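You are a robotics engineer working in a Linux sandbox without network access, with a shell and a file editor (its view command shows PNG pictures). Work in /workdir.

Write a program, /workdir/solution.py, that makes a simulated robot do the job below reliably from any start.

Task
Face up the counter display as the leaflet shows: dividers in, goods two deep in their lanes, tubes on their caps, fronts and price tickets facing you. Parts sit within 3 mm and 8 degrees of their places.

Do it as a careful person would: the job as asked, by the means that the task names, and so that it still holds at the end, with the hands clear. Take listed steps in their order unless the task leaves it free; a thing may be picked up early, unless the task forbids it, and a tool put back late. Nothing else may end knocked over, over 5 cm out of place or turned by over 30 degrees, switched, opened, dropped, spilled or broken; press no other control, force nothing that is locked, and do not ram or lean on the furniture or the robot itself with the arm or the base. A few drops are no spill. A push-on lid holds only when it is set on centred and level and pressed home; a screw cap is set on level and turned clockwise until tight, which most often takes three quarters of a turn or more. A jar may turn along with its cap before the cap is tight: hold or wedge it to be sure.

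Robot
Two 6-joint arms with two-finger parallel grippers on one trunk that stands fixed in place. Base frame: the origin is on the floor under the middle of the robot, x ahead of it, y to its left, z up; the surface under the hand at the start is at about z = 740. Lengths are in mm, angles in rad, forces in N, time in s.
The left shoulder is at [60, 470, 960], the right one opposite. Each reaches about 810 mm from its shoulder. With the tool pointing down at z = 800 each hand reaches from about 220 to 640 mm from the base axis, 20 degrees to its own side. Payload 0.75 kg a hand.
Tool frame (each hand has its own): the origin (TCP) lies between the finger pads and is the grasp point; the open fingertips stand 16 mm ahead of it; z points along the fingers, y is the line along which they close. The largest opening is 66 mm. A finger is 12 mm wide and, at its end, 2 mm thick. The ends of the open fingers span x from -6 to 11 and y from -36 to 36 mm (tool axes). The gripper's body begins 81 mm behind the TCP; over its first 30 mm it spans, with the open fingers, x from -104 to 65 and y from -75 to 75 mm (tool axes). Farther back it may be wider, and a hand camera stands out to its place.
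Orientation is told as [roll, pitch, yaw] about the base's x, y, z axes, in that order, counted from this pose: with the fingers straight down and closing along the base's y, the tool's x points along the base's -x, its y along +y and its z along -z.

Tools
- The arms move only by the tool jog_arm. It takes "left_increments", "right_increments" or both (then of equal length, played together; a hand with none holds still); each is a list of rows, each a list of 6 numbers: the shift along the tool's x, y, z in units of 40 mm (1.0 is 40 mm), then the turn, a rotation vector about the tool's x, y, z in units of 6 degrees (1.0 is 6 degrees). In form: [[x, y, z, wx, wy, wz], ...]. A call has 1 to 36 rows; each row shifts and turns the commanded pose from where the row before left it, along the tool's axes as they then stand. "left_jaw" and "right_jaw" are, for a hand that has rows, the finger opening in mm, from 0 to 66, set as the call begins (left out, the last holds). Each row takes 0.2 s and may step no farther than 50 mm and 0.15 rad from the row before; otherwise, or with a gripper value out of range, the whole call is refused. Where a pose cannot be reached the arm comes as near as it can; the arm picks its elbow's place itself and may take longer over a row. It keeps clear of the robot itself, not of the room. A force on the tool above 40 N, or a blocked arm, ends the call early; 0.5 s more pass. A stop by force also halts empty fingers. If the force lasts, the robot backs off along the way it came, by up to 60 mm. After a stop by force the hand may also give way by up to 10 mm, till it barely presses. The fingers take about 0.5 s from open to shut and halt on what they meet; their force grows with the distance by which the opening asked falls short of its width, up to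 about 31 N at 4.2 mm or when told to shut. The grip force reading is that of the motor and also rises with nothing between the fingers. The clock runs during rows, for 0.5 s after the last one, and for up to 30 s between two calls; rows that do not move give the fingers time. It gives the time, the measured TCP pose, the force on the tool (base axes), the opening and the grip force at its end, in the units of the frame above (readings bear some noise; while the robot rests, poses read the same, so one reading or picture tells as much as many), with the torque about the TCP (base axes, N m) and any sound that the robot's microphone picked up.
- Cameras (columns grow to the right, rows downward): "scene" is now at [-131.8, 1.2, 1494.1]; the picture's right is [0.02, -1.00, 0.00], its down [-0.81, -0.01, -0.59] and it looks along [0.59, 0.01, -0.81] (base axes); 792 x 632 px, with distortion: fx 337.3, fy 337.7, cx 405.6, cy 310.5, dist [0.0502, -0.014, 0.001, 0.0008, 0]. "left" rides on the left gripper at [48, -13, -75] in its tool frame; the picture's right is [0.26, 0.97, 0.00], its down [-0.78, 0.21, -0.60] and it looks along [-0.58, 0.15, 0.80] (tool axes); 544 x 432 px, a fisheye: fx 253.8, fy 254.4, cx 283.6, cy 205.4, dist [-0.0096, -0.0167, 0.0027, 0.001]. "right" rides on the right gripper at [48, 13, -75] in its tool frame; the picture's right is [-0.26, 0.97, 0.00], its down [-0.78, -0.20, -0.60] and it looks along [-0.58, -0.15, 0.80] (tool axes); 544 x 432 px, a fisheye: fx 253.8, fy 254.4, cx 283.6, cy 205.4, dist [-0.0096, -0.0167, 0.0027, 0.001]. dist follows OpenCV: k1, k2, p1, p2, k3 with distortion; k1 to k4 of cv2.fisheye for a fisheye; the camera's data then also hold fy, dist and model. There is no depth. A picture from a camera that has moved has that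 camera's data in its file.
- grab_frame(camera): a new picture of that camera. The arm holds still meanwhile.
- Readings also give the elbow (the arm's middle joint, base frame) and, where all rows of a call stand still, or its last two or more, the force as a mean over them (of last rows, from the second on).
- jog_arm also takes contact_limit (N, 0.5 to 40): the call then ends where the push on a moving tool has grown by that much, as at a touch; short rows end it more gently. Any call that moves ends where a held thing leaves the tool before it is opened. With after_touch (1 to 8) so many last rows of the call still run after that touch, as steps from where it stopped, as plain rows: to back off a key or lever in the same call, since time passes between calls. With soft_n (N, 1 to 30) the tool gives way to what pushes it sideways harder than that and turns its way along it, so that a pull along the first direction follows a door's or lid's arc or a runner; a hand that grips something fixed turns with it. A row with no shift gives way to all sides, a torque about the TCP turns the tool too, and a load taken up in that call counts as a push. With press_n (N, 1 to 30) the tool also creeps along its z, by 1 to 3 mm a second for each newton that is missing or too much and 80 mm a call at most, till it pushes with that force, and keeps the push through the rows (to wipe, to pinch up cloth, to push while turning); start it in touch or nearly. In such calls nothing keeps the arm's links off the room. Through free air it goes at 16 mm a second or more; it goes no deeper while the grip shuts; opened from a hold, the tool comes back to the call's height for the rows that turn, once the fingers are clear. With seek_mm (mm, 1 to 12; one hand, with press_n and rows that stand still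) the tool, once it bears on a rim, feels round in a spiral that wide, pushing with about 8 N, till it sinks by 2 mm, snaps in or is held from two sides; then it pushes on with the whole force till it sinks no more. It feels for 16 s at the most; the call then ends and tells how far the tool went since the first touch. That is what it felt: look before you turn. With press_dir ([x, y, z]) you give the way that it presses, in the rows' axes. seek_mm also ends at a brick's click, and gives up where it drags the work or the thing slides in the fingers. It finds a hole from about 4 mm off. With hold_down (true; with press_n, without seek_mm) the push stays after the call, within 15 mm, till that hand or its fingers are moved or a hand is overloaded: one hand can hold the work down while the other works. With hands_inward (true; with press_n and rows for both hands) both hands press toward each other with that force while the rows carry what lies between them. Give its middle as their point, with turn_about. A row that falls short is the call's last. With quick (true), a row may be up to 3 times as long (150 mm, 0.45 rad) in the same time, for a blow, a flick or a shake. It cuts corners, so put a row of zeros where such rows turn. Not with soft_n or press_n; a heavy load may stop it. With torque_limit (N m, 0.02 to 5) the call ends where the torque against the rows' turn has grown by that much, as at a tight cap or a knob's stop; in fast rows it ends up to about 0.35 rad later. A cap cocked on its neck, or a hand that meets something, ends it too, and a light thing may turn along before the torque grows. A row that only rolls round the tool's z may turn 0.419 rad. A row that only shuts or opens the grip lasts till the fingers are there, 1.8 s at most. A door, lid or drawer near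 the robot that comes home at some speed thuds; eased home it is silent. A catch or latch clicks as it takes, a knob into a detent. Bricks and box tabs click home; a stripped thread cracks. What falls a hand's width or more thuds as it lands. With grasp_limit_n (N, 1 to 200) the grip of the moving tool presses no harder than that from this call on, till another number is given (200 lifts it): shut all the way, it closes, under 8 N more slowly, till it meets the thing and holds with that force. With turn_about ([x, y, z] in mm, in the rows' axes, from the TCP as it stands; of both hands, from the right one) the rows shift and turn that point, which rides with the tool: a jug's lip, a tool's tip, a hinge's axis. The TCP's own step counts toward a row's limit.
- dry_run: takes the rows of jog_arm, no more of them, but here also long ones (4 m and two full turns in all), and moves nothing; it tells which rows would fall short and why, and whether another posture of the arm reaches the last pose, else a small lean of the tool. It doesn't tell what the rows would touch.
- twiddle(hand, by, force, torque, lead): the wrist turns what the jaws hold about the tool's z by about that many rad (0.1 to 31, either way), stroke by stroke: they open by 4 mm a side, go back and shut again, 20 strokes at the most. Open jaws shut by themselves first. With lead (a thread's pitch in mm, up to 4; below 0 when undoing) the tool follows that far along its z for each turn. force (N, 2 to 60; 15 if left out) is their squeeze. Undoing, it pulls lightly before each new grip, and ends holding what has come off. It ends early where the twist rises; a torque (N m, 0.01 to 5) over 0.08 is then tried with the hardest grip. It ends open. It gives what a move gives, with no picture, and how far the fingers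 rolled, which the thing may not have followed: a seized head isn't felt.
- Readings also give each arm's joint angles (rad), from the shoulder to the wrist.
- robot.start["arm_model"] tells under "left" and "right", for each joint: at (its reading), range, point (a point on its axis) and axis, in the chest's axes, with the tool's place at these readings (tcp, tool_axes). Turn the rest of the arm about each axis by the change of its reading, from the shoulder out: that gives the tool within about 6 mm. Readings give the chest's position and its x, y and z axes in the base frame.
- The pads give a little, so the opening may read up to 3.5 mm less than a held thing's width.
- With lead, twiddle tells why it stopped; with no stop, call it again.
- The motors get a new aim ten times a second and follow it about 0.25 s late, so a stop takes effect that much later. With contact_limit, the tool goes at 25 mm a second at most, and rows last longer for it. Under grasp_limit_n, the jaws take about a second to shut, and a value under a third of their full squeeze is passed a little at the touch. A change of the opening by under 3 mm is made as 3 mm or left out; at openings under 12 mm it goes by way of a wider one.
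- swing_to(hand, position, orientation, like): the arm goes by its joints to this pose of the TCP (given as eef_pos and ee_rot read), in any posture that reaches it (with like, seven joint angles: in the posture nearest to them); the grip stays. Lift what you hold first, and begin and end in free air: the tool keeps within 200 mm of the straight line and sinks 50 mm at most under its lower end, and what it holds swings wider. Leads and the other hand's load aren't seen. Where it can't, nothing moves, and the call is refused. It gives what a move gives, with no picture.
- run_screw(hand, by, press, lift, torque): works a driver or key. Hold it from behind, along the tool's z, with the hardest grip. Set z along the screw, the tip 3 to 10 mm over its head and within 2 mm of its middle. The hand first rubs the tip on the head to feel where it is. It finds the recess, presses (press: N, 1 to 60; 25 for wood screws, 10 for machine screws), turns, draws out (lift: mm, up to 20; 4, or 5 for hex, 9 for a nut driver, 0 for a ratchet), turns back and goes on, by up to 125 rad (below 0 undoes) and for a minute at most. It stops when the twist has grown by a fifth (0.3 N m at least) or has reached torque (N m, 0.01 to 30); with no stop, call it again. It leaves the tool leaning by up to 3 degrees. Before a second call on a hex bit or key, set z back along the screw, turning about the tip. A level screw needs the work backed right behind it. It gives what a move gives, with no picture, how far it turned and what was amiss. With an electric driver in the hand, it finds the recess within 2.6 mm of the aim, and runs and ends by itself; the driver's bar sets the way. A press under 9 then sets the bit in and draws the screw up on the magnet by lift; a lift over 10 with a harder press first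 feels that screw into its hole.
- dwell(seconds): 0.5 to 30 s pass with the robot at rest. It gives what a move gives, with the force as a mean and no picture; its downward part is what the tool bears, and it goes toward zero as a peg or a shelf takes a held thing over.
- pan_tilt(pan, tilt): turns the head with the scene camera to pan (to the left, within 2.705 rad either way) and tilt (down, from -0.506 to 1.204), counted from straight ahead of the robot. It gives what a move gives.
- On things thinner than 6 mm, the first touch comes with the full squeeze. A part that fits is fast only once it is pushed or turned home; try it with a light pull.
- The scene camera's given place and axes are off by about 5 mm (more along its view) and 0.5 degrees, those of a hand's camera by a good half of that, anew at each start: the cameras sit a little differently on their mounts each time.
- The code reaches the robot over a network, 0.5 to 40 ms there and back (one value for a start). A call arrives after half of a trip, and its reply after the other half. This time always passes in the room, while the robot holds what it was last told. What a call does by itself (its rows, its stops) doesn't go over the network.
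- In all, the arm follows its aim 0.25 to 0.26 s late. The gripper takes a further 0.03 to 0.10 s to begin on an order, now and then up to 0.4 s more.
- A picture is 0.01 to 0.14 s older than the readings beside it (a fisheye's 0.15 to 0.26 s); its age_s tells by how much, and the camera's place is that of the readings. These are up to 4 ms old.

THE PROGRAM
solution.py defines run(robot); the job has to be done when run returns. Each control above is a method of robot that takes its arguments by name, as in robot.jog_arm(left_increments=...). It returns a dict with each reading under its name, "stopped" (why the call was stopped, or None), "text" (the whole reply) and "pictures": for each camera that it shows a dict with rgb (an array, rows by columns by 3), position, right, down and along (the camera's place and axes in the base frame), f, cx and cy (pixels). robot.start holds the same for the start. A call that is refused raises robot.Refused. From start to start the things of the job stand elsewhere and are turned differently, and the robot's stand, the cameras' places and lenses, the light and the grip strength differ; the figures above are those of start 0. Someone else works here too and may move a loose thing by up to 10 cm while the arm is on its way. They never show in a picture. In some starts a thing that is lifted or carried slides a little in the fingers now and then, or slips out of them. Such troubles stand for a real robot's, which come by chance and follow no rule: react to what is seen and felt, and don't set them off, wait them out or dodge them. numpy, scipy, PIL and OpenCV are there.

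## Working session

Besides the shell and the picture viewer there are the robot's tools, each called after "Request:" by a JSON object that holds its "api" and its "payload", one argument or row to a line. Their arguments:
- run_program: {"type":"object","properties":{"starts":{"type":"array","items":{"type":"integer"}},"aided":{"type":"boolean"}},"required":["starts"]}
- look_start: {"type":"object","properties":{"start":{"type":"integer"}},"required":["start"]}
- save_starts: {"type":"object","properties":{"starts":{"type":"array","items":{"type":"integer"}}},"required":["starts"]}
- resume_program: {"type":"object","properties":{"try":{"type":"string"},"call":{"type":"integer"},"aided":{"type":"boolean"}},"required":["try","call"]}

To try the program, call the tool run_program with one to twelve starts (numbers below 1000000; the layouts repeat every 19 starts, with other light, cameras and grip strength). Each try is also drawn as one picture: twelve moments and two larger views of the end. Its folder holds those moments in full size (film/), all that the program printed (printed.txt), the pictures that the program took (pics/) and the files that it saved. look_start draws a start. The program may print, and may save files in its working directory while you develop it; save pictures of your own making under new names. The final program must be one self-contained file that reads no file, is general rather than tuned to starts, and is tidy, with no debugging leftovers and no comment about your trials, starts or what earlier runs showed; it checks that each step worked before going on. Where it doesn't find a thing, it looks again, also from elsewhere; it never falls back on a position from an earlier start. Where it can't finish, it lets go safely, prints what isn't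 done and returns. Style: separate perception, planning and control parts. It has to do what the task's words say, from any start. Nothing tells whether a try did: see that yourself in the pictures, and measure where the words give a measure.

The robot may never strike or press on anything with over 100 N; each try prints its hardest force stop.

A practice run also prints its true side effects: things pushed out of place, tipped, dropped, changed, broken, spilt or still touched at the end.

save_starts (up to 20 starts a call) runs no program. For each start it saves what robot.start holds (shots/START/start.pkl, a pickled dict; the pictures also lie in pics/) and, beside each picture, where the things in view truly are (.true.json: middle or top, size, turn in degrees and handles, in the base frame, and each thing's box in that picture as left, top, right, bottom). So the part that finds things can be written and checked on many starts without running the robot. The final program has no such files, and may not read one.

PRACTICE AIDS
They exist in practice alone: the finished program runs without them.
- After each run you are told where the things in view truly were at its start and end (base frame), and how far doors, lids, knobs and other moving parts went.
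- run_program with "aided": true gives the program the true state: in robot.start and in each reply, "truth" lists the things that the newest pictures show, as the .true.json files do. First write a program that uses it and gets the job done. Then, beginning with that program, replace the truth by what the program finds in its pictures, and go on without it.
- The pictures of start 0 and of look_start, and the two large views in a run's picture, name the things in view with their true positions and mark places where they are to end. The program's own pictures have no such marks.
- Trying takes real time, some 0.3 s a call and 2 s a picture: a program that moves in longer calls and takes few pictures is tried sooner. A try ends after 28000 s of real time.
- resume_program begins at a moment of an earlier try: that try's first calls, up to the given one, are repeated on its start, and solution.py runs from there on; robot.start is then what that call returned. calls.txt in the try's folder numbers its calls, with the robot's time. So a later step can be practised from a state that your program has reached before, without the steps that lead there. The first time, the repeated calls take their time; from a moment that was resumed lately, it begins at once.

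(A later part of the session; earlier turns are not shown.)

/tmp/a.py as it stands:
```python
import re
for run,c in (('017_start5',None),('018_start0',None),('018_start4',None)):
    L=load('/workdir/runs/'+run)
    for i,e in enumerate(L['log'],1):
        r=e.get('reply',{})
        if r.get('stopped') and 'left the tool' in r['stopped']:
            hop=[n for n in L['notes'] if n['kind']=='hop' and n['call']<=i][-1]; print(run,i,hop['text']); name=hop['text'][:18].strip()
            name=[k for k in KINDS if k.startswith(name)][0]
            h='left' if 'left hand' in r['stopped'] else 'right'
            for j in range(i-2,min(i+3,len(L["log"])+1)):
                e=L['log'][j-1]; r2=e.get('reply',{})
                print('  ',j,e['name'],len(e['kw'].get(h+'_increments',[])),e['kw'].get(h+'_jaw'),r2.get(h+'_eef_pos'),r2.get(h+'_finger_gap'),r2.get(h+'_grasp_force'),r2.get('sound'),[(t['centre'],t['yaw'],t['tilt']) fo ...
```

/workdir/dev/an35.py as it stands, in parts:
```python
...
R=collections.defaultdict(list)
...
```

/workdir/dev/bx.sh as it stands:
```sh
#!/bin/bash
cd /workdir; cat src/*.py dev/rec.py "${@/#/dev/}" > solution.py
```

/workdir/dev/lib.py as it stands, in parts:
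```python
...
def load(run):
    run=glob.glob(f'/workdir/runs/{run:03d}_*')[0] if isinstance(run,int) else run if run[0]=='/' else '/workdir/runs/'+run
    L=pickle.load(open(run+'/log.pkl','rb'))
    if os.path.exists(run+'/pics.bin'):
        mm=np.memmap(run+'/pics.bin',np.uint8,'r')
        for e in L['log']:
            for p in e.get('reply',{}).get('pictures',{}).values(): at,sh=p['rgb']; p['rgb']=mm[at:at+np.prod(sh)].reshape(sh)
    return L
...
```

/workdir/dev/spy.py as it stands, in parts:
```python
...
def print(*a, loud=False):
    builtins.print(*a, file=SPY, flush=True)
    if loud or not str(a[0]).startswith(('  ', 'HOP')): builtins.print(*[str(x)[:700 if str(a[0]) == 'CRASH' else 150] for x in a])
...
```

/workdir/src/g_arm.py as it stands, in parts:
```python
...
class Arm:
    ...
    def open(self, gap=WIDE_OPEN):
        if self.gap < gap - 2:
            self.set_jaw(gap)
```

View /workdir/runs/028_start71/film.png

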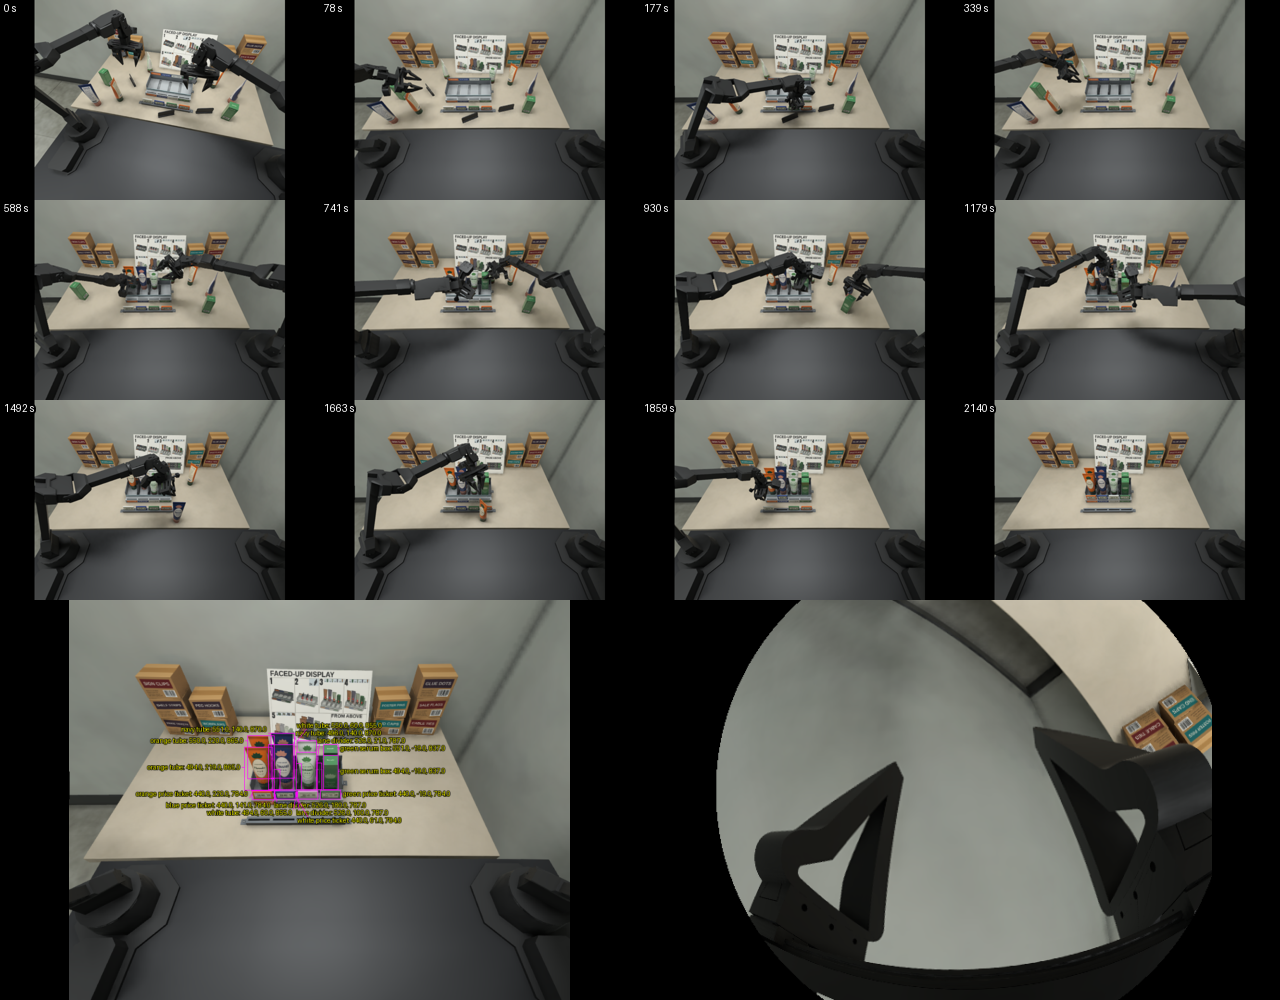

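```bash
cd /workdir; cat >> dev/an35.py <<'EOF'
print()
for p in sorted(R):
    for run,h in R[p]:
        if np.linalg.norm(h['end'][2:])>=2.0: print(p,run,'n',h['n'],'put',h['put'],'check',h['check'],'end',h['end'])
EOF
python dev/an35.py | tail -n +14; cat dev/an18.py
```

```text
back of lane 1 021_start27 n 2 put [ 1.5 -0.1  2.7  0. ] check [1.6 0.1 2.7 0. ] end [1.9 0.3 2.7 0. ]
back of lane 1 022_start31 n 4 put [-0.5 -1.3 -0.3 -2. ] check [-0.6 -1.4 -0.3 -2. ] end [-1.2 -1.2 -0.3 -2. ]
back of lane 2 020_start5 n 1 put [-0.2  1.6 -0.3  2. ] check [-0.3  1.6 -0.3  2. ] end [-1.   1.8 -0.3  2. ]
back of lane 2 020_start6 n 1 put [-0.3  1.   0.7  2.1] check [-0.3  1.2  0.7  2.1] end [-0.8  1.8  0.7  2.1]
back of lane 2 022_start31 n 1 put [1.2 0.6 1.7 1.1] check [1.4 0.9 1.7 1.1] end [0.7 0.5 1.7 1.1]
back of lane 2 027_start64 n 2 put [ 0.   1.7 -0.3  2. ] check [-0.8  1.9 -0.3  2. ] end [-1.   2.2 -0.3  2. ]
back of lane 2 027_start66 n 1 put [-1.   1.  -2.3  0. ] check [-1.3  0.6 -2.3  0. ] end [-2.9  0.4 -2.3  0. ]
back of lane 3 027_start62 n 1 put [-0.5  1.3 -1.3  2. ] check [-0.9  1.5 -1.3  2. ] end [-0.6  1.7 -1.3  2. ]
back of lane 4 027_start62 n 1 put [0.2 1.5 0.3 2. ] check [0.  1.6 0.3 2. ] end [-0.4  1.6  0.3  2. ]
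back of lane 4 027_start64 n 2 put [-0.4  2.  -0.7  2. ] check [-0.6  2.4 -0.7  2. ] end [-0.9  2.2 -0.7  2. ]
back of lane 4 027_start67 n 1 put [-1.4 -0.4 -2.7  0. ] check [-1.8  0.3 -2.7  0. ] end [-2.7  0.3 -2.7  0. ]
front of lane 1 020_start1 n 2 put [ 0.4 -1.7  0.6 -2. ] check [ 0.5 -1.7  0.6 -2. ] end [-0.  -2.1  0.6 -2. ]
front of lane 1 021_start28 n 1 put [ 0.1 -1.4  0.6 -2. ] check [ 0.2 -1.3  0.6 -2. ] end [ 0.4 -1.1  0.6 -2. ]
front of lane 1 022_start32 n 1 put [-0.9 -1.3 -0.4 -2. ] check [-1.2 -1.3 -0.4 -2. ] end [-1.3 -1.7 -0.4 -2. ]
front of lane 1 024_start59 n 1 put [0.3 1.  0.6 2. ] check [0.4 2.2 0.6 2. ] end [0.4 2.  0.6 2. ]
front of lane 2 020_start1 n 4 put [ 2.3 -0.5  2.6  0. ] check [ 2.6 -0.3  2.6  0. ] end [ 2.3 -0.3  2.6  0. ]
front of lane 2 027_start62 n 2 put [-0.4  1.6  0.6  2. ] check [0.6 1.1 0.6 2. ] end [-0.1  1.6  0.6  2. ]
front of lane 3 021_start29 n 2 put [-0.6  1.7 -0.4  2. ] check [-0.9  1.7 -0.4  2. ] end [-0.5  1.7 -0.4  2. ]
front of lane 4 020_start5 n 1 put [0.3 1.4 0.2 2. ] check [0.3 1.6 0.2 2. ] end [0.3 1.6 0.2 2. ]
front of lane 4 021_start29 n 1 put [ 0.1 -1.5 -0.8 -2. ] check [-0.2 -1.4 -0.8 -2. ] end [ 0.  -1.4 -0.8 -2. ]
import re,sys,glob
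for f in sorted(glob.glob('/workdir/runs/%s_start*/spy.txt'%sys.argv[1])):
    print('==',f.split('/')[-2]); hist={}
    for h in open(f).read().split('HOP ')[1:]:
        L=h.split('\n'); m=re.search(r'-> ((?:back|front) of lane \d).*\) ([lr]) h *(\d+) tilt *(\d+) az *(\d+)',L[0])
        for l in L:
            p=re.search(r'PLACED believed (\S+) (\S+) \S+ (\S+)/',l)
            if m and p: hist.setdefault(m.group(1),[]).append('%s h%s t%s a%s n%d (%s %s %s)'%(*m.groups()[1:],h.count('touch:'),*p.groups()))
            p=re.search(r'((?:back|front) of lane \d) believed (\S+) (\S+) \S+ (\S+)/',l)
            if p: hist.setdefault(p.group(1),[]).append('[%s %s %s]'%p.groups()[1:])
    for k in sorted(hist): print(' ',k[0]+k[-1],' '.join(hist[k]))
```

```bash
cd /workdir; for r in 020 021 022 024 027; do python dev/an18.py $r | awk '/^==/{run=$2} /^ +[bf][0-9]/{n=gsub(/\(/,"("); if(n>=3) print run,$0}'; done | cut -c1-330
```

```text
020_start1   f2 l h194 t62 a90 n3 (3.7 -1.2 1) l h194 t62 a90 n3 (2.8 -1.5 -0) l h194 t62 a90 n3 (2.0 -1.0 1) l h194 t62 a90 n3 (2.3 -0.5 -0) [2.6 -0.3 0] [2.3 -0.3 1]
020_start3   f3 l h92 t56 a150 n3 (3.4 -1.7 2) l h92 t62 a150 n1 (2.6 -0.4 1) l h92 t62 a150 n1 (2.4 -1.6 1) l h92 t62 a150 n2 (2.0 -0.2 1) [2.2 0.0 0] [1.8 -0.1 0]
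020_start5   f2 r h92 t62 a0 n1 (-0.5 -1.7 -3) r h92 t62 a0 n1 (-2.2 -0.2 1) r h92 t62 a0 n2 (0.1 0.1 -0) [1.3 0.4 0] [0.3 0.1 0]
021_start27   f1 r h92 t56 a30 n1 (2.6 0.6 -1) l h92 t62 a0 n1 (-1.8 -1.3 -2) l h92 t62 a0 n2 (-1.0 -0.0 -0) [-0.6 0.5 -1] [-0.7 0.6 -2]
021_start29   f1 l h184 t62 a90 n3 (1.4 -2.2 -0) l h92 t56 a0 n1 (-2.8 0.4 1) l h92 t62 a0 n1 (-0.5 0.8 -0) [-0.1 1.5 -2] [0.1 1.4 -2]
021_start30   f3 l h92 t62 a150 n1 (3.1 0.0 1) r h92 t62 a150 n1 (-3.6 1.8 0) r h92 t56 a150 n1 (-2.6 0.6 1) r h92 t62 a150 n1 (1.6 -0.8 1) [1.7 -0.5 1] [1.6 -0.5 2]
022_start31   b1 l h185 t50 a90 n3 (2.4 0.3 0) l h185 t50 a90 n3 (1.8 -1.3 0) l h185 t50 a90 n3 (-3.3 0.3 -0) l h185 t50 a90 n3 (-0.5 -1.3 -0) [-0.6 -1.4 -1] [-1.2 -1.2 -2]
022_start31   f1 l h185 t50 a90 n3 (2.0 -1.5 -0) l h185 t50 a90 n1 (-1.8 0.4 1) l h185 t50 a90 n2 (-0.9 -0.1 -0) [-0.6 -0.1 -1] [-0.7 -0.0 -2]
022_start32   f3 l h92 t62 a150 n3 (3.3 -3.0 -0) l h92 t62 a150 n2 (-1.3 2.2 1) l h92 t62 a165 n2 (2.5 -0.8 0) l h92 t62 a150 n1 (-0.4 0.5 1) [-0.3 0.6 1] [-0.4 0.6 -0]
022_start37   b4 r h116 t12 a90 n2 (-0.5 1.8 0) r h116 t50 a90 n1 (1.2 -1.3 0) r h116 t50 a90 n2 (0.5 -0.2 0) [0.5 -0.2 0]
022_start38   f3 l h92 t62 a150 n1 (2.0 -0.2 0) r h92 t62 a150 n2 (-0.9 2.0 1) r h92 t62 a150 n1 (0.5 0.6 0) [0.1 0.9 1] [0.1 0.9 1]
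022_start40   b2 r h92 t62 a15 n1 (1.9 -2.0 -2) r h92 t62 a0 n1 (1.5 -1.3 -1) r h92 t62 a0 n1 (-0.3 0.7 0)
024_start54   b2 l h92 t56 a165 n1 (2.2 1.3 -0) l h92 t68 a0 n1 (1.8 -0.5 1) l h92 t62 a0 n2 (-0.1 -0.3 1) [0.5 -0.3 -1] [-0.6 -0.3 -1]
024_start54   f3 l h171 t25 a90 n3 (2.3 -0.6 0) l h171 t25 a90 n1 (-2.1 0.4 -0) l h171 t25 a90 n1 (0.4 -0.5 -0) [0.5 -0.5 -1] [0.4 -0.5 -1]
024_start56   b3 r h171 t25 a90 n3 (2.1 0.5 -0) r h171 t25 a90 n2 (-5.9 1.1 -1) r h171 t25 a90 n1 (0.4 -0.7 -0) [0.7 -0.7 -0] [0.5 -0.8 -1]
024_start60   f2 l h201 t25 a90 n2 (1.8 -0.2 -0) l h201 t25 a90 n3 (2.0 -1.0 -0) l h201 t25 a90 n1 (-0.5 -0.3 -0) [-0.8 -0.3 -0] [-0.7 -0.1 0]
024_start61   b1 l h191 t25 a90 n3 (-1.2 -1.3 -0) l h92 t68 a15 n2 (-1.5 -1.4 -0) l h92 t68 a15 n1 (0.4 0.1 -1) [0.4 0.5 -1] [0.5 0.3 -0]
027_start63   f1 r h92 t62 a15 n1 (2.2 0.1 -2) l h92 t62 a0 n1 (-1.5 1.6 3) l h92 t62 a0 n1 (0.9 -1.2 1) [0.8 -1.3 2] [1.3 -1.2 3]
027_start67   b2 l h92 t68 a150 n2 (0.9 -1.5 -0) r h92 t68 a15 n1 (2.5 0.1 -1) r h92 t68 a15 n1 (0.5 0.1 -0) [0.5 -0.0 0] [0.6 0.4 1]
027_start67   f3 l h92 t62 a150 n1 (1.8 -0.3 5) r h92 t62 a150 n1 (-2.1 0.7 3) r h92 t62 a150 n1 (0.5 0.6 2) [0.5 0.8 3] [0.6 0.8 3]
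027_start68   f3 r h92 t56 a150 n1 (-1.7 1.4 0) r h92 t62 a150 n1 (1.5 -1.0 1) r h92 t62 a150 n1 (-0.4 0.1 2) [-0.9 0.3 2] [-0.6 0.3 3]
```

```bash
cd /workdir; cp solution.py old/solution_028_clean.py; dev/bx.sh spy.py; tail -12 dev/spy.py
```

```text
    Carry.run, Carry.pick, Carry.touch_down, Job.check = my_run, my_pick, my_touch, my_check
    return state
_run, _init = run, Job.__init__
def run(robot):
    robot = Recorder(robot); t0 = time.time(); states = []
    def init(job, r): _init(job, r); states.append(spy(robot, job))
    Job.__init__ = init
    try: _run(robot)
    except Budget: print('BUDGET')
    except Exception: print('CRASH', traceback.format_exc()[-700:])
    finally:
        print('END calls %d hops %d t %.0f real %.0f cpu %.0f MB %d' % (len(robot.log), states[0]['hops'], last(robot)['t'], time.time() - t0, time.process_time(), resource.getrusage(0).ru_maxrss >> 10)); robot.save()
```

Request:
{"api": "run_program", "payload": {
  "starts": [71,73,76,77],
  "aided": true
}}

```text
start 71: the program ran to its end; ended at 2197 s after 982 calls; force stops 0; side effects: none; picture: runs/029_start71/film.png
truly, at the start (base frame, mm): lane divider middle [536.0, 406.0, 767.0], turned 130.0 degrees; lane divider middle [291.0, 82.0, 767.0], turned 25.0 degrees; lane divider middle [365.0, -164.0, 767.0], turned -166.0 degrees; orange tube middle [353.0, 437.0, 835.0], turned -172.0 degrees; orange tube middle [621.0, -229.0, 835.0], turned 38.0 degrees; orange price ticket middle [358.0, -27.0, 770.0], turned -90.0 degrees; navy tube middle [498.0, -350.0, 840.0], turned -27.0 degrees; navy tube middle [285.0, 573.0, 840.0], turned 114.0 degrees; blue price ticket middle [358.0, 143.0, 770.0], turned -90.0 degrees; white tube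 middle [698.0, 303.0, 825.0], turned 32.0 degrees; white tube middle [643.0, -80.0, 825.0], turned -113.0 degrees; white price ticket middle [358.0, 228.0, 770.0], turned -90.0 degrees; green serum box middle [360.0, -301.0, 807.0], turned 75.0 degrees; green serum box middle [482.0, 584.0, 807.0], turned 166.0 degrees; green price ticket middle [358.0, 58.0, 770.0], turned -90.0 degrees
truly, at the end (base frame, mm): lane divider middle [526.0, 180.0, 787.0], turned 90.0 degrees; lane divider middle [525.0, 100.0, 787.0], turned -90.0 degrees; lane divider middle [525.0, 21.0, 787.0], turned -90.0 degrees; orange tube middle [551.0, 220.0, 865.0], turned -84.0 degrees; orange tube middle [494.0, 220.0, 865.0], turned -89.0 degrees; orange price ticket middle [440.0, 220.0, 784.0], turned -90.0 degrees; navy tube middle [494.0, 140.0, 870.0], turned -89.0 degrees; navy tube middle [550.0, 140.0, 870.0], turned -90.0 degrees; blue price ticket middle [440.0, 140.0, 784.0], turned -90.0 degrees; white tube middle [551.0, 61.0, 855.0], turned -89.0 degrees; white tube middle [492.0, 60.0, 855.0], turned -89.0 degrees; white price ticket middle [440.0, 61.0, 784.0], turned -90.0 degrees; green serum box middle [494.0, -20.0, 837.0], turned -90.0 degrees; green serum box middle [552.0, -19.0, 837.0], turned -90.0 degrees; green price ticket middle [440.0, -20.0, 784.0], turned -90.0 degrees
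Trying anew, for the navy tube has moved.
The display is faced up.
END calls 982 hops 24 t 2197 real 2332 cpu 410 MB 287

start 73: the program ran to its end; ended at 2511 s after 1177 calls; force stops 0; side effects: none; picture: runs/029_start73/film.png
truly, at the start (base frame, mm): lane divider middle [298.0, 219.0, 767.0], turned 6.0 degrees; lane divider middle [322.0, -135.0, 767.0], turned 115.0 degrees; lane divider middle [444.0, -175.0, 767.0], turned 133.0 degrees; orange tube middle [314.0, 369.0, 835.0], turned -160.0 degrees; orange tube middle [596.0, -304.0, 835.0], turned 139.0 degrees; orange price ticket middle [358.0, -27.0, 770.0], turned -90.0 degrees; navy tube middle [570.0, -151.0, 840.0], turned 98.0 degrees; navy tube middle [460.0, 425.0, 840.0], turned -9.0 degrees; blue price ticket middle [358.0, 143.0, 770.0], turned -90.0 degrees; white tube middle [680.0, 372.0, 825.0], turned 145.0 degrees; white tube middle [299.0, -284.0, 825.0], turned 45.0 degrees; white price ticket middle [358.0, 228.0, 770.0], turned -90.0 degrees; green serum box middle [394.0, -301.0, 807.0], turned 141.0 degrees; green serum box middle [410.0, 513.0, 807.0], turned 157.0 degrees; green price ticket middle [358.0, 58.0, 770.0], turned -90.0 degrees
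truly, at the end (base frame, mm): lane divider middle [526.0, 180.0, 787.0], turned -90.0 degrees; lane divider middle [525.0, 101.0, 787.0], turned -90.0 degrees; lane divider middle [526.0, 20.0, 787.0], turned -90.0 degrees; orange tube middle [551.0, 219.0, 865.0], turned -91.0 degrees; orange tube middle [493.0, 219.0, 865.0], turned -90.0 degrees; orange price ticket middle [440.0, 220.0, 784.0], turned -90.0 degrees; navy tube middle [494.0, 140.0, 870.0], turned -90.0 degrees; navy tube middle [552.0, 140.0, 870.0], turned -91.0 degrees; blue price ticket middle [440.0, 141.0, 784.0], turned -90.0 degrees; white tube middle [551.0, 60.0, 855.0], turned -93.0 degrees; white tube middle [493.0, 60.0, 855.0], turned -90.0 degrees; white price ticket middle [440.0, 60.0, 784.0], turned -90.0 degrees; green serum box middle [551.0, -20.0, 837.0], turned -90.0 degrees; green serum box middle [494.0, -21.0, 837.0], turned -90.0 degrees; green price ticket middle [440.0, -19.0, 784.0], turned -90.0 degrees
The display is faced up.
END calls 1177 hops 27 t 2511 real 2721 cpu 457 MB 303

start 76: the program ran to its end; ended at 2037 s after 947 calls; force stops 0; side effects: none; picture: runs/029_start76/film.png
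truly, at the start (base frame, mm): lane divider middle [340.0, 142.0, 767.0], turned -6.0 degrees; lane divider middle [328.0, -76.0, 767.0], turned 135.0 degrees; lane divider middle [402.0, -354.0, 767.0], turned -23.0 degrees; orange tube middle [466.0, 238.0, 835.0], turned 28.0 degrees; orange tube middle [606.0, -459.0, 835.0], turned -111.0 degrees; orange price ticket middle [408.0, -178.0, 770.0], turned -90.0 degrees; navy tube middle [506.0, -303.0, 840.0], turned -92.0 degrees; navy tube middle [384.0, 434.0, 840.0], turned -134.0 degrees; blue price ticket middle [408.0, -8.0, 770.0], turned -90.0 degrees; white tube middle [346.0, 316.0, 825.0], turned -166.0 degrees; white tube middle [499.0, -456.0, 825.0], turned 97.0 degrees; white price ticket middle [408.0, 77.0, 770.0], turned -90.0 degrees; green serum box middle [591.0, -327.0, 807.0], turned -168.0 degrees; green serum box middle [612.0, 288.0, 807.0], turned 22.0 degrees; green price ticket middle [408.0, -93.0, 770.0], turned -90.0 degrees
truly, at the end (base frame, mm): lane divider middle [576.0, 30.0, 787.0], turned -90.0 degrees; lane divider middle [576.0, -130.0, 787.0], turned -90.0 degrees; lane divider middle [575.0, -49.0, 787.0], turned -90.0 degrees; orange tube middle [602.0, 69.0, 865.0], turned -90.0 degrees; orange tube middle [544.0, 69.0, 865.0], turned -91.0 degrees; orange price ticket middle [490.0, 69.0, 784.0], turned -90.0 degrees; navy tube middle [601.0, -10.0, 870.0], turned -91.0 degrees; navy tube middle [545.0, -9.0, 870.0], turned -91.0 degrees; blue price ticket middle [490.0, -11.0, 784.0], turned -90.0 degrees; white tube middle [543.0, -89.0, 855.0], turned -89.0 degrees; white tube middle [601.0, -90.0, 855.0], turned -91.0 degrees; white price ticket middle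 [490.0, -90.0, 784.0], turned -90.0 degrees; green serum box middle [600.0, -169.0, 837.0], turned -90.0 degrees; green serum box middle [545.0, -169.0, 837.0], turned -90.0 degrees; green price ticket middle [490.0, -171.0, 784.0], turned -90.0 degrees
The display is faced up.
END calls 947 hops 22 t 2037 real 2138 cpu 357 MB 281

start 77: the program ran to its end; ended at 2289 s after 1077 calls; force stops 0; side effects: none; picture: runs/029_start77/film.png
truly, at the start (base frame, mm): lane divider middle [330.0, 83.0, 767.0], turned 26.0 degrees; lane divider middle [450.0, -35.0, 767.0], turned 174.0 degrees; lane divider middle [346.0, -231.0, 767.0], turned 100.0 degrees; orange tube middle [614.0, 401.0, 835.0], turned 157.0 degrees; orange tube middle [713.0, -161.0, 835.0], turned 104.0 degrees; orange price ticket middle [408.0, -128.0, 770.0], turned -90.0 degrees; navy tube middle [520.0, -288.0, 840.0], turned -144.0 degrees; navy tube middle [447.0, 462.0, 840.0], turned 155.0 degrees; blue price ticket middle [408.0, 42.0, 770.0], turned -90.0 degrees; white tube middle [432.0, 263.0, 825.0], turned -160.0 degrees; white tube middle [337.0, -67.0, 825.0], turned -136.0 degrees; white price ticket middle [408.0, 127.0, 770.0], turned -90.0 degrees; green serum box middle [681.0, -467.0, 807.0], turned 57.0 degrees; green serum box middle [350.0, 395.0, 807.0], turned 176.0 degrees; green price ticket middle [408.0, -43.0, 770.0], turned -90.0 degrees
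truly, at the end (base frame, mm): lane divider middle [575.0, 0.0, 787.0], turned 90.0 degrees; lane divider middle [576.0, 79.0, 787.0], turned -90.0 degrees; lane divider middle [576.0, -80.0, 787.0], turned -90.0 degrees; orange tube middle [602.0, 119.0, 865.0], turned -89.0 degrees; orange tube middle [544.0, 119.0, 865.0], turned -90.0 degrees; orange price ticket middle [490.0, 121.0, 784.0], turned -90.0 degrees; navy tube middle [602.0, 40.0, 870.0], turned -91.0 degrees; navy tube middle [544.0, 40.0, 870.0], turned -88.0 degrees; blue price ticket middle [490.0, 40.0, 784.0], turned -90.0 degrees; white tube middle [543.0, -39.0, 855.0], turned -89.0 degrees; white tube middle [601.0, -40.0, 855.0], turned -91.0 degrees; white price ticket middle [490.0, -40.0, 784.0], turned -90.0 degrees; green serum box middle [544.0, -119.0, 837.0], turned -90.0 degrees; green serum box middle [601.0, -120.0, 837.0], turned -90.0 degrees; green price ticket middle [490.0, -120.0, 784.0], turned -90.0 degrees
The display is faced up.
END calls 1077 hops 27 t 2289 real 2433 cpu 386 MB 289
```

```bash
cd /workdir; python dev/an18.py 029 | cut -c1-300; grep -A16 "CHECK step 4" runs/029_start71/spy.txt
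```

```text
== 029_start71
  b1 l h92 t56 a165 n1 (1.1 0.5 1) [1.5 1.1 1] l h92 t68 a90 n1 (-1.8 -0.0 -1) l h92 t68 a90 n1 (-0.3 0.1 2) [0.1 -0.5 2] [0.4 -0.6 2] [1.0 -0.1 6]
  b2 l h194 t62 a90 n3 (-0.7 -0.5 1) [-1.1 -0.6 1] [-0.9 -0.6 1] [-0.9 -0.7 1] [-1.3 -1.2 -0]
  b3 l h164 t62 a90 n3 (1.4 0.3 1) [1.4 0.2 1] [2.4 -0.0 0] [2.2 0.0 0] [1.5 0.7 -0]
  b4 r h116 t50 a90 n1 (1.0 0.4 0) [0.9 0.5 0] [0.7 0.7 0] [0.7 0.7 0] [0.3 0.4 0]
  f1 l h191 t25 a90 n2 (1.1 0.5 0) [0.9 0.4 0] [0.7 0.3 0] [0.7 0.3 0] [0.1 -0.3 -0]
  f2 l h201 t25 a90 n2 (0.4 -0.1 1) [-0.0 -0.2 1] [-0.0 -0.2 1] [-0.1 -0.2 1] [0.7 0.0 2]
  f3 l h171 t25 a90 n2 (-1.2 -0.5 1) [-2.0 -0.2 -0] [-1.9 -0.2 -0] [-1.8 -0.1 -0] [-1.9 -0.3 -1]
  f4 r h116 t50 a0 n1 (-0.5 -0.4 0) [-0.5 -0.2 0] [-0.7 -0.2 1] [-0.7 -0.1 1] [-0.6 -0.2 0]
== 029_start73
  b1 l h191 t25 a90 n1 (1.2 -0.4 -1) [1.5 -0.8 -3] [0.9 -0.3 -2]
  b2 l h92 t56 a165 n1 (2.2 -0.9 0) l h92 t68 a0 n1 (1.3 0.2 0) [1.3 0.2 0] [1.0 0.2 -1]
  b3 l h92 t68 a15 n2 (1.4 -1.1 -2) l h92 t68 a15 n2 (-14.1 -3.6 2) l h92 t62 a15 n3 (0.5 -0.6 -0) [0.7 -0.5 -2] [0.6 -0.5 -4]
  b4 r h116 t62 a90 n3 (-0.0 -0.1 -0) [-0.1 0.1 -0] [-1.2 -0.0 -0]
  f1 l h191 t12 a90 n1 (0.4 -0.9 0) [0.2 -0.9 0] [-0.9 -1.5 -1]
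  f2 l h201 t25 a90 n1 (1.2 -1.2 0) l h201 t25 a90 n1 (0.9 -0.4 -0) [1.2 -0.4 0] [0.4 -0.7 0]
  f3 l h171 t25 a90 n3 (-0.3 -0.1 1) [-0.6 -0.4 -0] [-0.9 -0.4 -0]
  f4 l h116 t38 a0 n3 (1.0 -2.2 -0) r h116 t38 a0 n2 (-0.3 -0.7 0) [-0.4 -0.5 -1] [-0.5 -0.7 -0]
== 029_start76
  b1 l h92 t62 a105 n2 (0.9 -0.1 -0) [1.3 -0.2 -1] [1.0 -0.6 -1]
  b2 r h92 t56 a15 n1 (0.5 -0.6 -2) [0.3 -0.2 -1] [0.4 -0.3 -0]
  b3 r h164 t62 a90 n2 (2.3 -1.1 -0) r h92 t56 a60 n2 (0.6 -0.7 -1) [0.5 -0.4 -1] [0.6 -0.3 -1]
  b4 r h116 t62 a90 n2 (-0.7 0.3 -0) [-0.9 0.6 -0] [-2.1 0.8 -0]
  f1 r h92 t62 a30 n1 (0.5 -1.5 -1) [0.2 -1.0 -1] [0.0 -1.1 -1]
  f2 l h80 t62 a0 n1 (1.1 1.2 1) r h80 t62 a0 n1 (1.4 0.7 -1) [1.5 0.8 -1] [1.2 0.9 0]
  f3 r h92 t56 a150 n2 (-2.2 1.9 0) r h92 t62 a150 n2 (-0.7 1.2 1) [-0.9 1.3 1] [-0.7 1.6 0]
  f4 r h116 t62 a0 n1 (0.1 0.6 0) [0.0 0.7 0] [0.2 0.7 0]
== 029_start77
  b1 l h92 t62 a105 n3 (0.8 -1.0 -0) [0.9 -1.0 -1] [1.7 -1.0 1]
  b2 r h92 t68 a30 n1 (2.5 -0.9 -1) l h92 t68 a165 n1 (1.3 0.0 1) [1.8 0.4 -1] [1.2 0.4 -0]
  b3 r h92 t56 a60 n3 (1.4 -0.8 -2) [1.1 -0.3 -2] [0.1 -0.1 -3]
  b4 r h116 t74 a90 n3 (-0.2 0.1 0) [-0.5 0.4 0] [-1.1 0.6 0]
  f1 l h184 t62 a90 n3 (5.8 -0.9 -1) l h185 t50 a90 n1 (-1.7 0.7 -0) l h185 t50 a90 n3 (-0.1 -0.7 -0) [0.0 -0.7 -0] [-0.4 -1.2 -0]
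  f2 l h194 t62 a90 n1 (0.6 -0.5 1) [0.7 -0.2 2] [0.8 -0.3 2]
  f3 l h92 t62 a150 n2 (2.2 -0.9 1) l h92 t62 a150 n1 (-0.8 1.1 1) [-0.1 1.0 -1] [-0.7 1.3 -0]
  f4 r h116 t62 a0 n1 (-0.0 1.0 0) [-0.2 1.0 1] [-0.2 1.0 0]
  CHECK step 4 True
    groove 1 believed 1.1 -1.4 -0.3 0/2 true 0.0 0.0 -0.5 0/0
    groove 2 believed -0.1 -1.4 -0.5 0/1 true -1.0 0.0 -0.5 0/0
    groove 3 believed -0.8 1.1 -0.7 -0/1 true -1.0 1.0 -0.5 0/0
    back of lane 1 believed 1.0 -0.1 0.1 6/0 true 0.7 0.1 0.0 6/0
    back of lane 2 believed -1.3 -1.2 0.0 -0/0 true -0.3 0.0 0.0 0/0
    back of lane 3 believed 1.5 0.7 0.0 -0/0 true 0.7 1.0 0.0 1/0
    back of lane 4 believed 0.3 0.4 -0.2 0/0 true 0.3 1.0 -0.5 0/0
    front of lane 1 believed 0.1 -0.3 0.1 -0/0 true 0.6 0.0 0.0 1/0
    front of lane 2 believed 0.7 0.0 0.1 2/0 true 0.6 0.0 0.0 1/0
    front of lane 3 believed -1.9 -0.3 0.0 -1/0 true -1.4 0.0 0.0 1/0
    front of lane 4 believed -0.6 -0.2 -0.2 0/0 true -0.8 0.0 -0.5 0/0
    slot 1 believed 0.1 -0.4 0.0 -0/1 true 0.5 0.0 0.0 0/0
    slot 2 believed 0.0 -0.5 0.2 0/1 true 0.5 0.0 0.0 0/0
    slot 3 believed 0.1 0.6 0.4 0/1 true 0.5 1.0 0.0 0/0
    slot 4 believed 0.2 0.1 -0.1 0/1 true 0.5 0.0 0.0 0/0
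The display is faced up.
```

```bash
cd /workdir; export OMP_NUM_THREADS=1 OPENBLAS_NUM_THREADS=1; cat > dev/an37.py <<'EOF'
# truth of placed goods over time, between visits of the hands
import sys,glob,pickle,numpy as np,re
for run in sys.argv[1:]:
    L=pickle.load(open(run+'/log.pkl','rb')); b=[t for t in L['start']['truth'] if t['name']=='blue price ticket'][0]['centre']; o=np.array([b[0],50*round((b[1]-42.5)/50)])
    hops=[(n['call'],n['text']) for n in L['notes'] if n['kind']=='hop']; H={}; t=0
    for i,e in enumerate(L['log'],1):
        r=e.get('reply',{}); t=r.get('t',t)
        if e['name']!='grab_frame': continue
        for x in r.get('truth',[]):
            if 'tube' not in x['name'] and 'box' not in x['name']: continue
            p=np.array(x['centre'][:2])-o
            for row,X in (('back',193),('front',136)):
                for n,Y in enumerate((120,40,-40,-120),1):
                    if abs(p[0]-X)<8 and abs(p[1]-Y)<8: H.setdefault('%s of lane %d'%(row,n),[]).append((i,t,p[0]-X,p[1]-Y,x['yaw']+90,x['tilt']))
    for k in sorted(H):
        last=[j for j,(c,s) in enumerate(hops) if '-> '+k in s][-1]; after=hops[last+1][0] if last+1<len(hops) else 1e9
        a=np.array([h for h in H[k] if h[0]>after])
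        if len(a) and (np.ptp(a[:,4])>=2 or np.ptp(a[:,2])>=2 or np.ptp(a[:,3])>=2):
            ch=[0]+[j for j in range(1,len(a)) if (a[j,2:5]!=a[j-1,2:5]).any()]
            print(run.split('/')[-1],k,' '.join('#%d t%d(%d %d %d)'%tuple(a[j,:5]) for j in ch[:12]))
EOF
python dev/an37.py runs/029* runs/027* runs/024* 2>&1 | cut -c1-300
```

```text
(no output)
```

```bash
cd /workdir; export OMP_NUM_THREADS=1 OPENBLAS_NUM_THREADS=1; sed -e 's/if len(a) and (np.ptp/if len(a) and (1 or np.ptp/' dev/an37.py > /tmp/a.py; python /tmp/a.py runs/029_start71 | cut -c1-300; grep -n "back of lane 1" runs/029_start71/spy.txt | cut -c1-200
```

```text
029_start71 back of lane 1 #495 t1114(0 0 6)
029_start71 back of lane 2 #310 t664(-1 0 0)
029_start71 back of lane 3 #215 t442(0 1 1)
029_start71 back of lane 4 #422 t929(1 1 0)
029_start71 front of lane 1 #812 t1847(0 0 1)
029_start71 front of lane 2 #721 t1610(0 0 1)
029_start71 front of lane 3 #639 t1435(-2 0 1)
029_start71 front of lane 4 #560 t1266(0 0 0)
157:HOP #305 t=648 orange tube        [353. 438.] -> back of lane 1   ( 194  120    0) l h 92 tilt 56 az 165 lift 30 tw 0 lean 0 cost 7.6
214:    back of lane 1 believed 1.5 1.1 0.0 1/0 true 1.7 1.0 0.0 0/0
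218:HOP #419 t=921 orange tube        [552. 223.] -> back of lane 1   ( 194  120    0) l h 92 tilt 68 az  90 lift 56 tw 0 lean 0 cost 1.3
236:HOP #450 t=988 orange tube        [549. 222.] -> back of lane 1   ( 194  120    0) l h 92 tilt 68 az  90 lift 56 tw 0 lean 0 cost 1.3
257:    back of lane 1 believed 0.1 -0.5 0.0 2/0 true 0.7 0.1 0.0 6/0
264:    back of lane 1 believed 0.4 -0.6 0.0 2/0 true 0.7 0.1 0.0 6/0
524:    back of lane 1 believed 1.0 -0.1 0.1 6/0 true 0.7 0.1 0.0 6/0
```

```bash
cd /workdir; sed -n 157,266p runs/029_start71/spy.txt | cut -c1-190 | grep -v "^  #[0-9]* s" | sed -n '1,20p;58,110p'
```

```text
HOP #305 t=648 orange tube        [353. 438.] -> back of lane 1   ( 194  120    0) l h 92 tilt 56 az 165 lift 30 tw 0 lean 0 cost 7.6
  #311 l d 1.6/0.3 [D64 *ot88] err 0.5 0.8 0.3 yaw 0.3 tilt 0/0.0 at -4.4 336.5 0.3 0.2s
  #313 l d 0.3/0.1 [D84 *ot79] err 0.3 0.8 0.3 yaw 0.6 tilt 0/0.0 at -4.7 336.5 0.3 0.2s
  holds: gap 50.3 (width 52.2) grip 32.5
  watcher far 375 az 46 elev 30 across 0.76
  #321 l d 0.8/0.2 [D85] err -0.5 -0.8 0.3 yaw -0.1 tilt 0/0.2 at 152.6 131.0 113.3 in hand 0.5 -0.0 1.1|0.2 -0.0 -0.1 0.6s
  #322 r d 2.0/0.3 [D77 *ot81] err -1.0 -0.5 0.6 yaw -0.2 tilt 0/0.3 at 152.5 131.1 113.6 in hand 0.5 -0.1 0.5|0.1 0.2 -0.1 0.6s
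  #324 l d 0.4/0.0 [D77] err -0.6 -0.6 0.1 yaw -0.1 tilt 0/0.4 at 194.2 120.0 44.1 in hand 0.5 -0.1 0.5|0.1 0.2 -0.1 0.5s
  #325 r d 0.4/0.1 [D79 *ot81] err -0.7 -0.5 0.6 yaw -0.2 tilt 0/0.1 at 193.4 120.3 44.6 in hand 0.7 -0.1 0.2|0.1 -0.3 -0.1 0.5s
  #330 l d 0.2/0.0 [D76 wt45] err -0.6 -0.9 0.6 yaw 0.0 tilt 1/0.5 at 194.4 119.6 33.6 in hand 0.7 -0.1 0.1|0.0 -0.2 -0.1 0.5s
  #331 r d 0.5/0.1 [D78 *ot82] err -0.8 -0.8 0.7 yaw -0.1 tilt 1/0.5 at 194.1 119.7 33.7 in hand 0.7 -0.2 -0.1|-0.0 -0.3 -0.1 0.5s
  touch: pressure -0.2 -> 4.7 in 1, height 0.9 off 1.0 0.4
  #335 l d 0.7/0.2 [D79 *ot81] err -0.5 -0.7 0.0 yaw 1.5 tilt 0/0.1 at 194.9 120.3 30.0 0.7s
  #336 r d 0.3/0.0 [D75 *ot80 wt50] err -0.6 -0.6 0.0 yaw 1.4 tilt 0/0.1 at 194.8 120.4 30.0 0.5s
  #338 l d 0.7/0.1 [D79 *ot87] err -0.5 -0.6 0.0 yaw 1.4 tilt 0/0.1 at 194.8 120.4 30.0 0.7s
  #339 r d 0.1/0.0 [D78 *ot77 wt49] err -0.6 -0.5 0.0 yaw 1.4 tilt 0/0.1 at 194.8 120.5 30.0 0.5s
  PLACED believed 1.1 0.5 0.0 1/0 true 1.7 1.0 0.0 0/0
HOP #339 t=716 green serum box    [481. 587.] -> spot             ( -78  -18    2) l h116 tilt  0 az   0 lift 30 tw 0 lean 0 cost 12.6
  #344 l d 1.4/0.2 [*gsb57] err 0.7 0.6 0.9 yaw 0.4 tilt 0/0.1 at 124.7 484.7 0.4 0.2s
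  #346 l d 0.2/0.0 [*gsb62] err 0.7 0.7 0.9 yaw 0.4 tilt 0/0.1 at 124.7 484.8 0.4 0.3s
HOP #419 t=921 orange tube        [552. 223.] -> back of lane 1   ( 194  120    0) l h 92 tilt 68 az  90 lift 56 tw 0 lean 0 cost 1.3
  #423 l d 0.5/0.3 [D70 *ot52] err -0.9 7.1 0.2 yaw -3.3 tilt 0/0.2 at 194.3 128.4 30.2 [ot JUMP 7] 2.5s
  #425 l d 0.2/0.1 [D67 *ot40 nt11] err -0.5 6.2 0.2 yaw -4.5 tilt 0/0.2 at 194.7 127.4 30.2 3.7s
  holds: gap 37.4 (width 35.3) grip 32.8
  watcher far 404 az 13 elev 32 across 0.83
  #435 l d 0.5/0.1 [D57] err 0.8 6.4 -0.7 yaw -4.3 tilt 1/0.3 at 194.4 166.8 104.3 in hand -1.0 0.0 -0.2|-0.0 -0.4 0.1 0.7s
  #436 r d 0.5/0.1 [D88 *ot87] err 1.0 1.7 -0.3 yaw -4.3 tilt 1/0.5 at 194.6 161.0 104.7 in hand 1.1 -0.1 4.0|0.0 0.2 0.1 1.3s
  #438 l d 0.5/0.1 [D62] err 0.1 1.9 0.4 yaw -4.3 tilt 1/0.2 at 192.1 120.3 40.4 in hand 1.1 -0.1 4.0|0.0 0.2 0.1 0.9s
  #439 r d 0.1/0.0 [D85 *ot84] err 0.1 1.1 0.0 yaw -4.3 tilt 1/0.5 at 192.1 120.0 40.0 in hand 1.0 -0.1 4.8|0.1 -0.1 0.1 1.3s
  #441 l d 0.2/0.0 [D58] err 0.2 0.9 0.4 yaw -3.9 tilt 1/0.6 at 195.4 119.8 35.5 in hand 1.0 -0.1 4.9|0.1 -0.1 0.1 0.8s
  #442 r d 0.1/0.0 [D86 *ot86] err 0.2 0.8 0.4 yaw -3.9 tilt 1/0.6 at 195.4 119.7 35.4 in hand 0.9 -0.1 5.0|0.1 -0.0 0.1 1.3s
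  touch: pressure 2.6 -> 6.6 in 1, height 0.0 off -0.9 0.1
  #446 l d 0.1/0.0 [D67 *ot39] err -1.7 0.9 0.0 yaw -5.0 tilt 0/0.1 at 191.7 121.0 30.0 0.8s
  #447 r d 0.3/0.0 [D87 *ot90] err -1.7 -0.1 0.0 yaw -4.8 tilt 0/0.1 at 191.7 120.0 30.0 1.0s
  #449 l d 0.2/0.0 [D71 *ot43] err -1.6 -0.0 0.0 yaw -4.9 tilt 0/0.1 at 191.8 120.1 30.0 1.4s
  #450 r d 0.3/0.0 [D87 *ot92] err -1.5 -0.1 0.0 yaw -4.7 tilt 0/0.1 at 191.9 120.0 30.0 1.0s
  PLACED believed -1.8 -0.0 0.0 -1/0 true -0.3 0.1 0.0 4/0
HOP #450 t=988 orange tube        [549. 222.] -> back of lane 1   ( 194  120    0) l h 92 tilt 68 az  90 lift 56 tw 0 lean 0 cost 1.3
  #454 l d 0.2/0.0 [D72 *ot48 nt7] err -1.7 0.6 0.0 yaw -7.0 tilt 0/0.1 at 191.7 120.7 30.0 3.0s
  #456 l d 0.3/0.0 [D66 *ot44 nt12] err -1.6 1.5 0.0 yaw -6.3 tilt 0/0.1 at 191.8 121.6 30.0 2.0s
  holds: gap 36.3 (width 35.3) grip 32.9
  watcher far 371 az 10 elev 35 across 0.81
  #465 l d 0.4/0.1 [D54 gpt45] err 0.2 1.5 -0.4 yaw -6.2 tilt 1/0.1 at 193.6 166.7 104.6 in hand -1.1 0.0 -0.2|-0.1 -0.4 -0.1 0.7s
  #466 r d 0.5/0.0 [D87 *ot92 ld47 ld37] err 0.2 0.7 0.1 yaw -6.2 tilt 1/0.4 at 193.8 165.3 105.1 in hand -0.3 -0.1 0.4|-0.0 -0.0 -0.1 1.3s
  #468 l d 0.2/0.1 [D58] err -0.1 0.9 0.6 yaw -6.2 tilt 0/0.1 at 193.0 118.9 41.6 in hand -0.4 -0.1 0.4|-0.0 -0.0 -0.1 0.7s
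  #469 r d 1.4/0.2 [D83 *ot85 ld47 ld29] err -0.1 0.8 -0.8 yaw -6.1 tilt 0/0.1 at 193.1 118.9 41.2 in hand -0.6 -0.1 0.5|0.1 0.0 -0.0 1.1s
  #471 l d 0.2/0.0 [D57] err 0.4 0.5 -0.0 yaw -6.0 tilt 1/0.4 at 196.2 119.5 34.0 in hand -0.7 -0.1 0.5|0.1 0.0 -0.0 1.3s
  #472 r d 0.5/0.1 [D83 *ot87 ld47 ld28] err 0.4 0.4 -0.1 yaw -6.0 tilt 1/0.4 at 196.2 119.3 33.9 in hand -0.7 -0.1 0.6|0.1 0.1 -0.1 1.0s
  touch: pressure 0.6 -> 4.7 in 1, height 0.0 off -0.5 -0.2
  #476 l d 0.2/0.1 [D65 *ot36 nt3] err -0.1 -0.3 0.0 yaw -6.0 tilt 0/0.1 at 194.3 119.8 30.0 2.0s
  #477 r d 0.5/0.1 [D83 *ot94 ld46 ld31] err 0.2 -0.0 -0.0 yaw -4.7 tilt 0/0.1 at 194.6 120.1 30.0 1.3s
  #479 l d 0.3/0.0 [D69 *ot44 nt9] err -1.2 -0.1 0.0 yaw -4.7 tilt 0/0.1 at 193.2 120.1 30.0 1.9s
  #480 r d 0.3/0.0 [D85 *ot94 ld48 ld34] err -1.0 -0.1 0.0 yaw -4.4 tilt 0/0.1 at 193.4 120.1 30.0 1.4s
  PLACED believed -0.3 0.1 0.0 2/0 true 0.7 0.1 0.0 6/0
  #484 l d 0.9/0.3 [D81 ld43 wt48]  0.9s
  #487 l d 0.9/0.1 [D79]  0.9s
  CHECK step 2 False
    back of lane 1 believed 0.1 -0.5 0.0 2/0 true 0.7 0.1 0.0 6/0
    back of lane 2 believed -0.9 -0.6 0.0 1/0 true -0.3 0.0 0.0 0/0
    back of lane 3 believed 2.4 -0.0 0.1 0/0 true 0.7 1.0 0.0 1/0
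    back of lane 4 believed 0.7 0.7 -0.0 0/0 true 0.3 1.0 -0.5 0/0
  #489 l d 0.6/0.1 [D82 ld34]  1.7s
  #491 l d 0.3/0.1 [D78 ld42]  1.0s
  CHECK step 2 False
    back of lane 1 believed 0.4 -0.6 0.0 2/0 true 0.7 0.1 0.0 6/0
    back of lane 2 believed -0.9 -0.7 0.0 1/0 true -0.3 0.0 0.0 0/0
    back of lane 3 believed 2.2 0.0 0.1 0/0 true 0.7 1.0 0.0 1/0
```

```bash
cd /workdir; cat > dev/an38.py <<'EOF'
import glob,re,collections,numpy as np
R=collections.defaultdict(list); C=collections.defaultdict(list)
for f in sorted(glob.glob('/workdir/runs/02[0-9]*/spy.txt')):
    run=f.split('/')[-2]; g=None; step=0
    for l in open(f):
        m=re.match(r'HOP.*t=\d+ (.*?) +\[.*-> ((?:back|front) of lane \d)?.*\) ([lr]) h *(\d+) tilt *(\d+) az *(\d+)',l)
        if m: g=m if m[2] else None
        m=re.match(r'  PLACED believed \S+ \S+ \S+ (\S+)/\S+ true \S+ \S+ \S+ (\S+)/',l)
        if m and g:
            key='box' if 'box' in g[1] else 'crimp' if int(g[4])>150 else 'body az%d'%(min(int(g[6]),180-int(g[6]))//30*30)
            R[key].append((float(m[2]),float(m[2])-float(m[1]),run))
        m=re.match(r'  CHECK step (\d)',l)
        if m: step=int(m[1])
        m=re.match(r'    ((?:back|front) of lane [123]) believed \S+ \S+ \S+ (\S+)/\S+ true \S+ \S+ \S+ (\S+)/',l)
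        if m: C[m[1][:4],step].append((float(m[3]),float(m[3])-float(m[2]),run))
for D in (R,C):
  for k in sorted(D):
    a=np.array([x[:2] for x in D[k]]); print(k,len(a),'true sd %.1f'%a[:,0].std(),np.sort(np.abs(a[:,0]))[-6:],'err sd %.1f'%a[:,1].std(),np.sort(np.abs(a[:,1]))[-6:])
EOF
python dev/an38.py
```

```text
body az0 93 true sd 1.8 [4. 4. 5. 5. 6. 8.] err sd 1.4 [2. 3. 3. 3. 3. 5.]
body az30 75 true sd 1.6 [4. 5. 5. 5. 5. 5.] err sd 0.9 [2. 2. 2. 2. 2. 2.]
body az60 29 true sd 2.0 [ 1.  1.  1.  2.  3. 10.] err sd 1.3 [1. 1. 1. 1. 2. 7.]
body az90 3 true sd 2.5 [0. 4. 6.] err sd 2.2 [0. 4. 5.]
box 88 true sd 0.2 [0. 0. 1. 1. 1. 1.] err sd 0.2 [0. 0. 1. 1. 1. 1.]
crimp 115 true sd 0.5 [1. 1. 1. 1. 2. 2.] err sd 0.6 [1. 1. 1. 1. 2. 2.]
('back', 2) 120 true sd 1.7 [ 4.  5.  5.  6.  6. 10.] err sd 1.0 [2. 2. 3. 3. 4. 4.]
('back', 4) 108 true sd 1.4 [3. 4. 4. 5. 5. 6.] err sd 0.7 [1. 1. 2. 2. 2. 2.]
('fron', 3) 120 true sd 1.0 [2. 3. 3. 3. 4. 4.] err sd 0.6 [1. 1. 1. 1. 2. 2.]
('fron', 4) 108 true sd 1.0 [2. 3. 3. 3. 4. 4.] err sd 1.1 [2. 2. 2. 2. 2. 2.]
```

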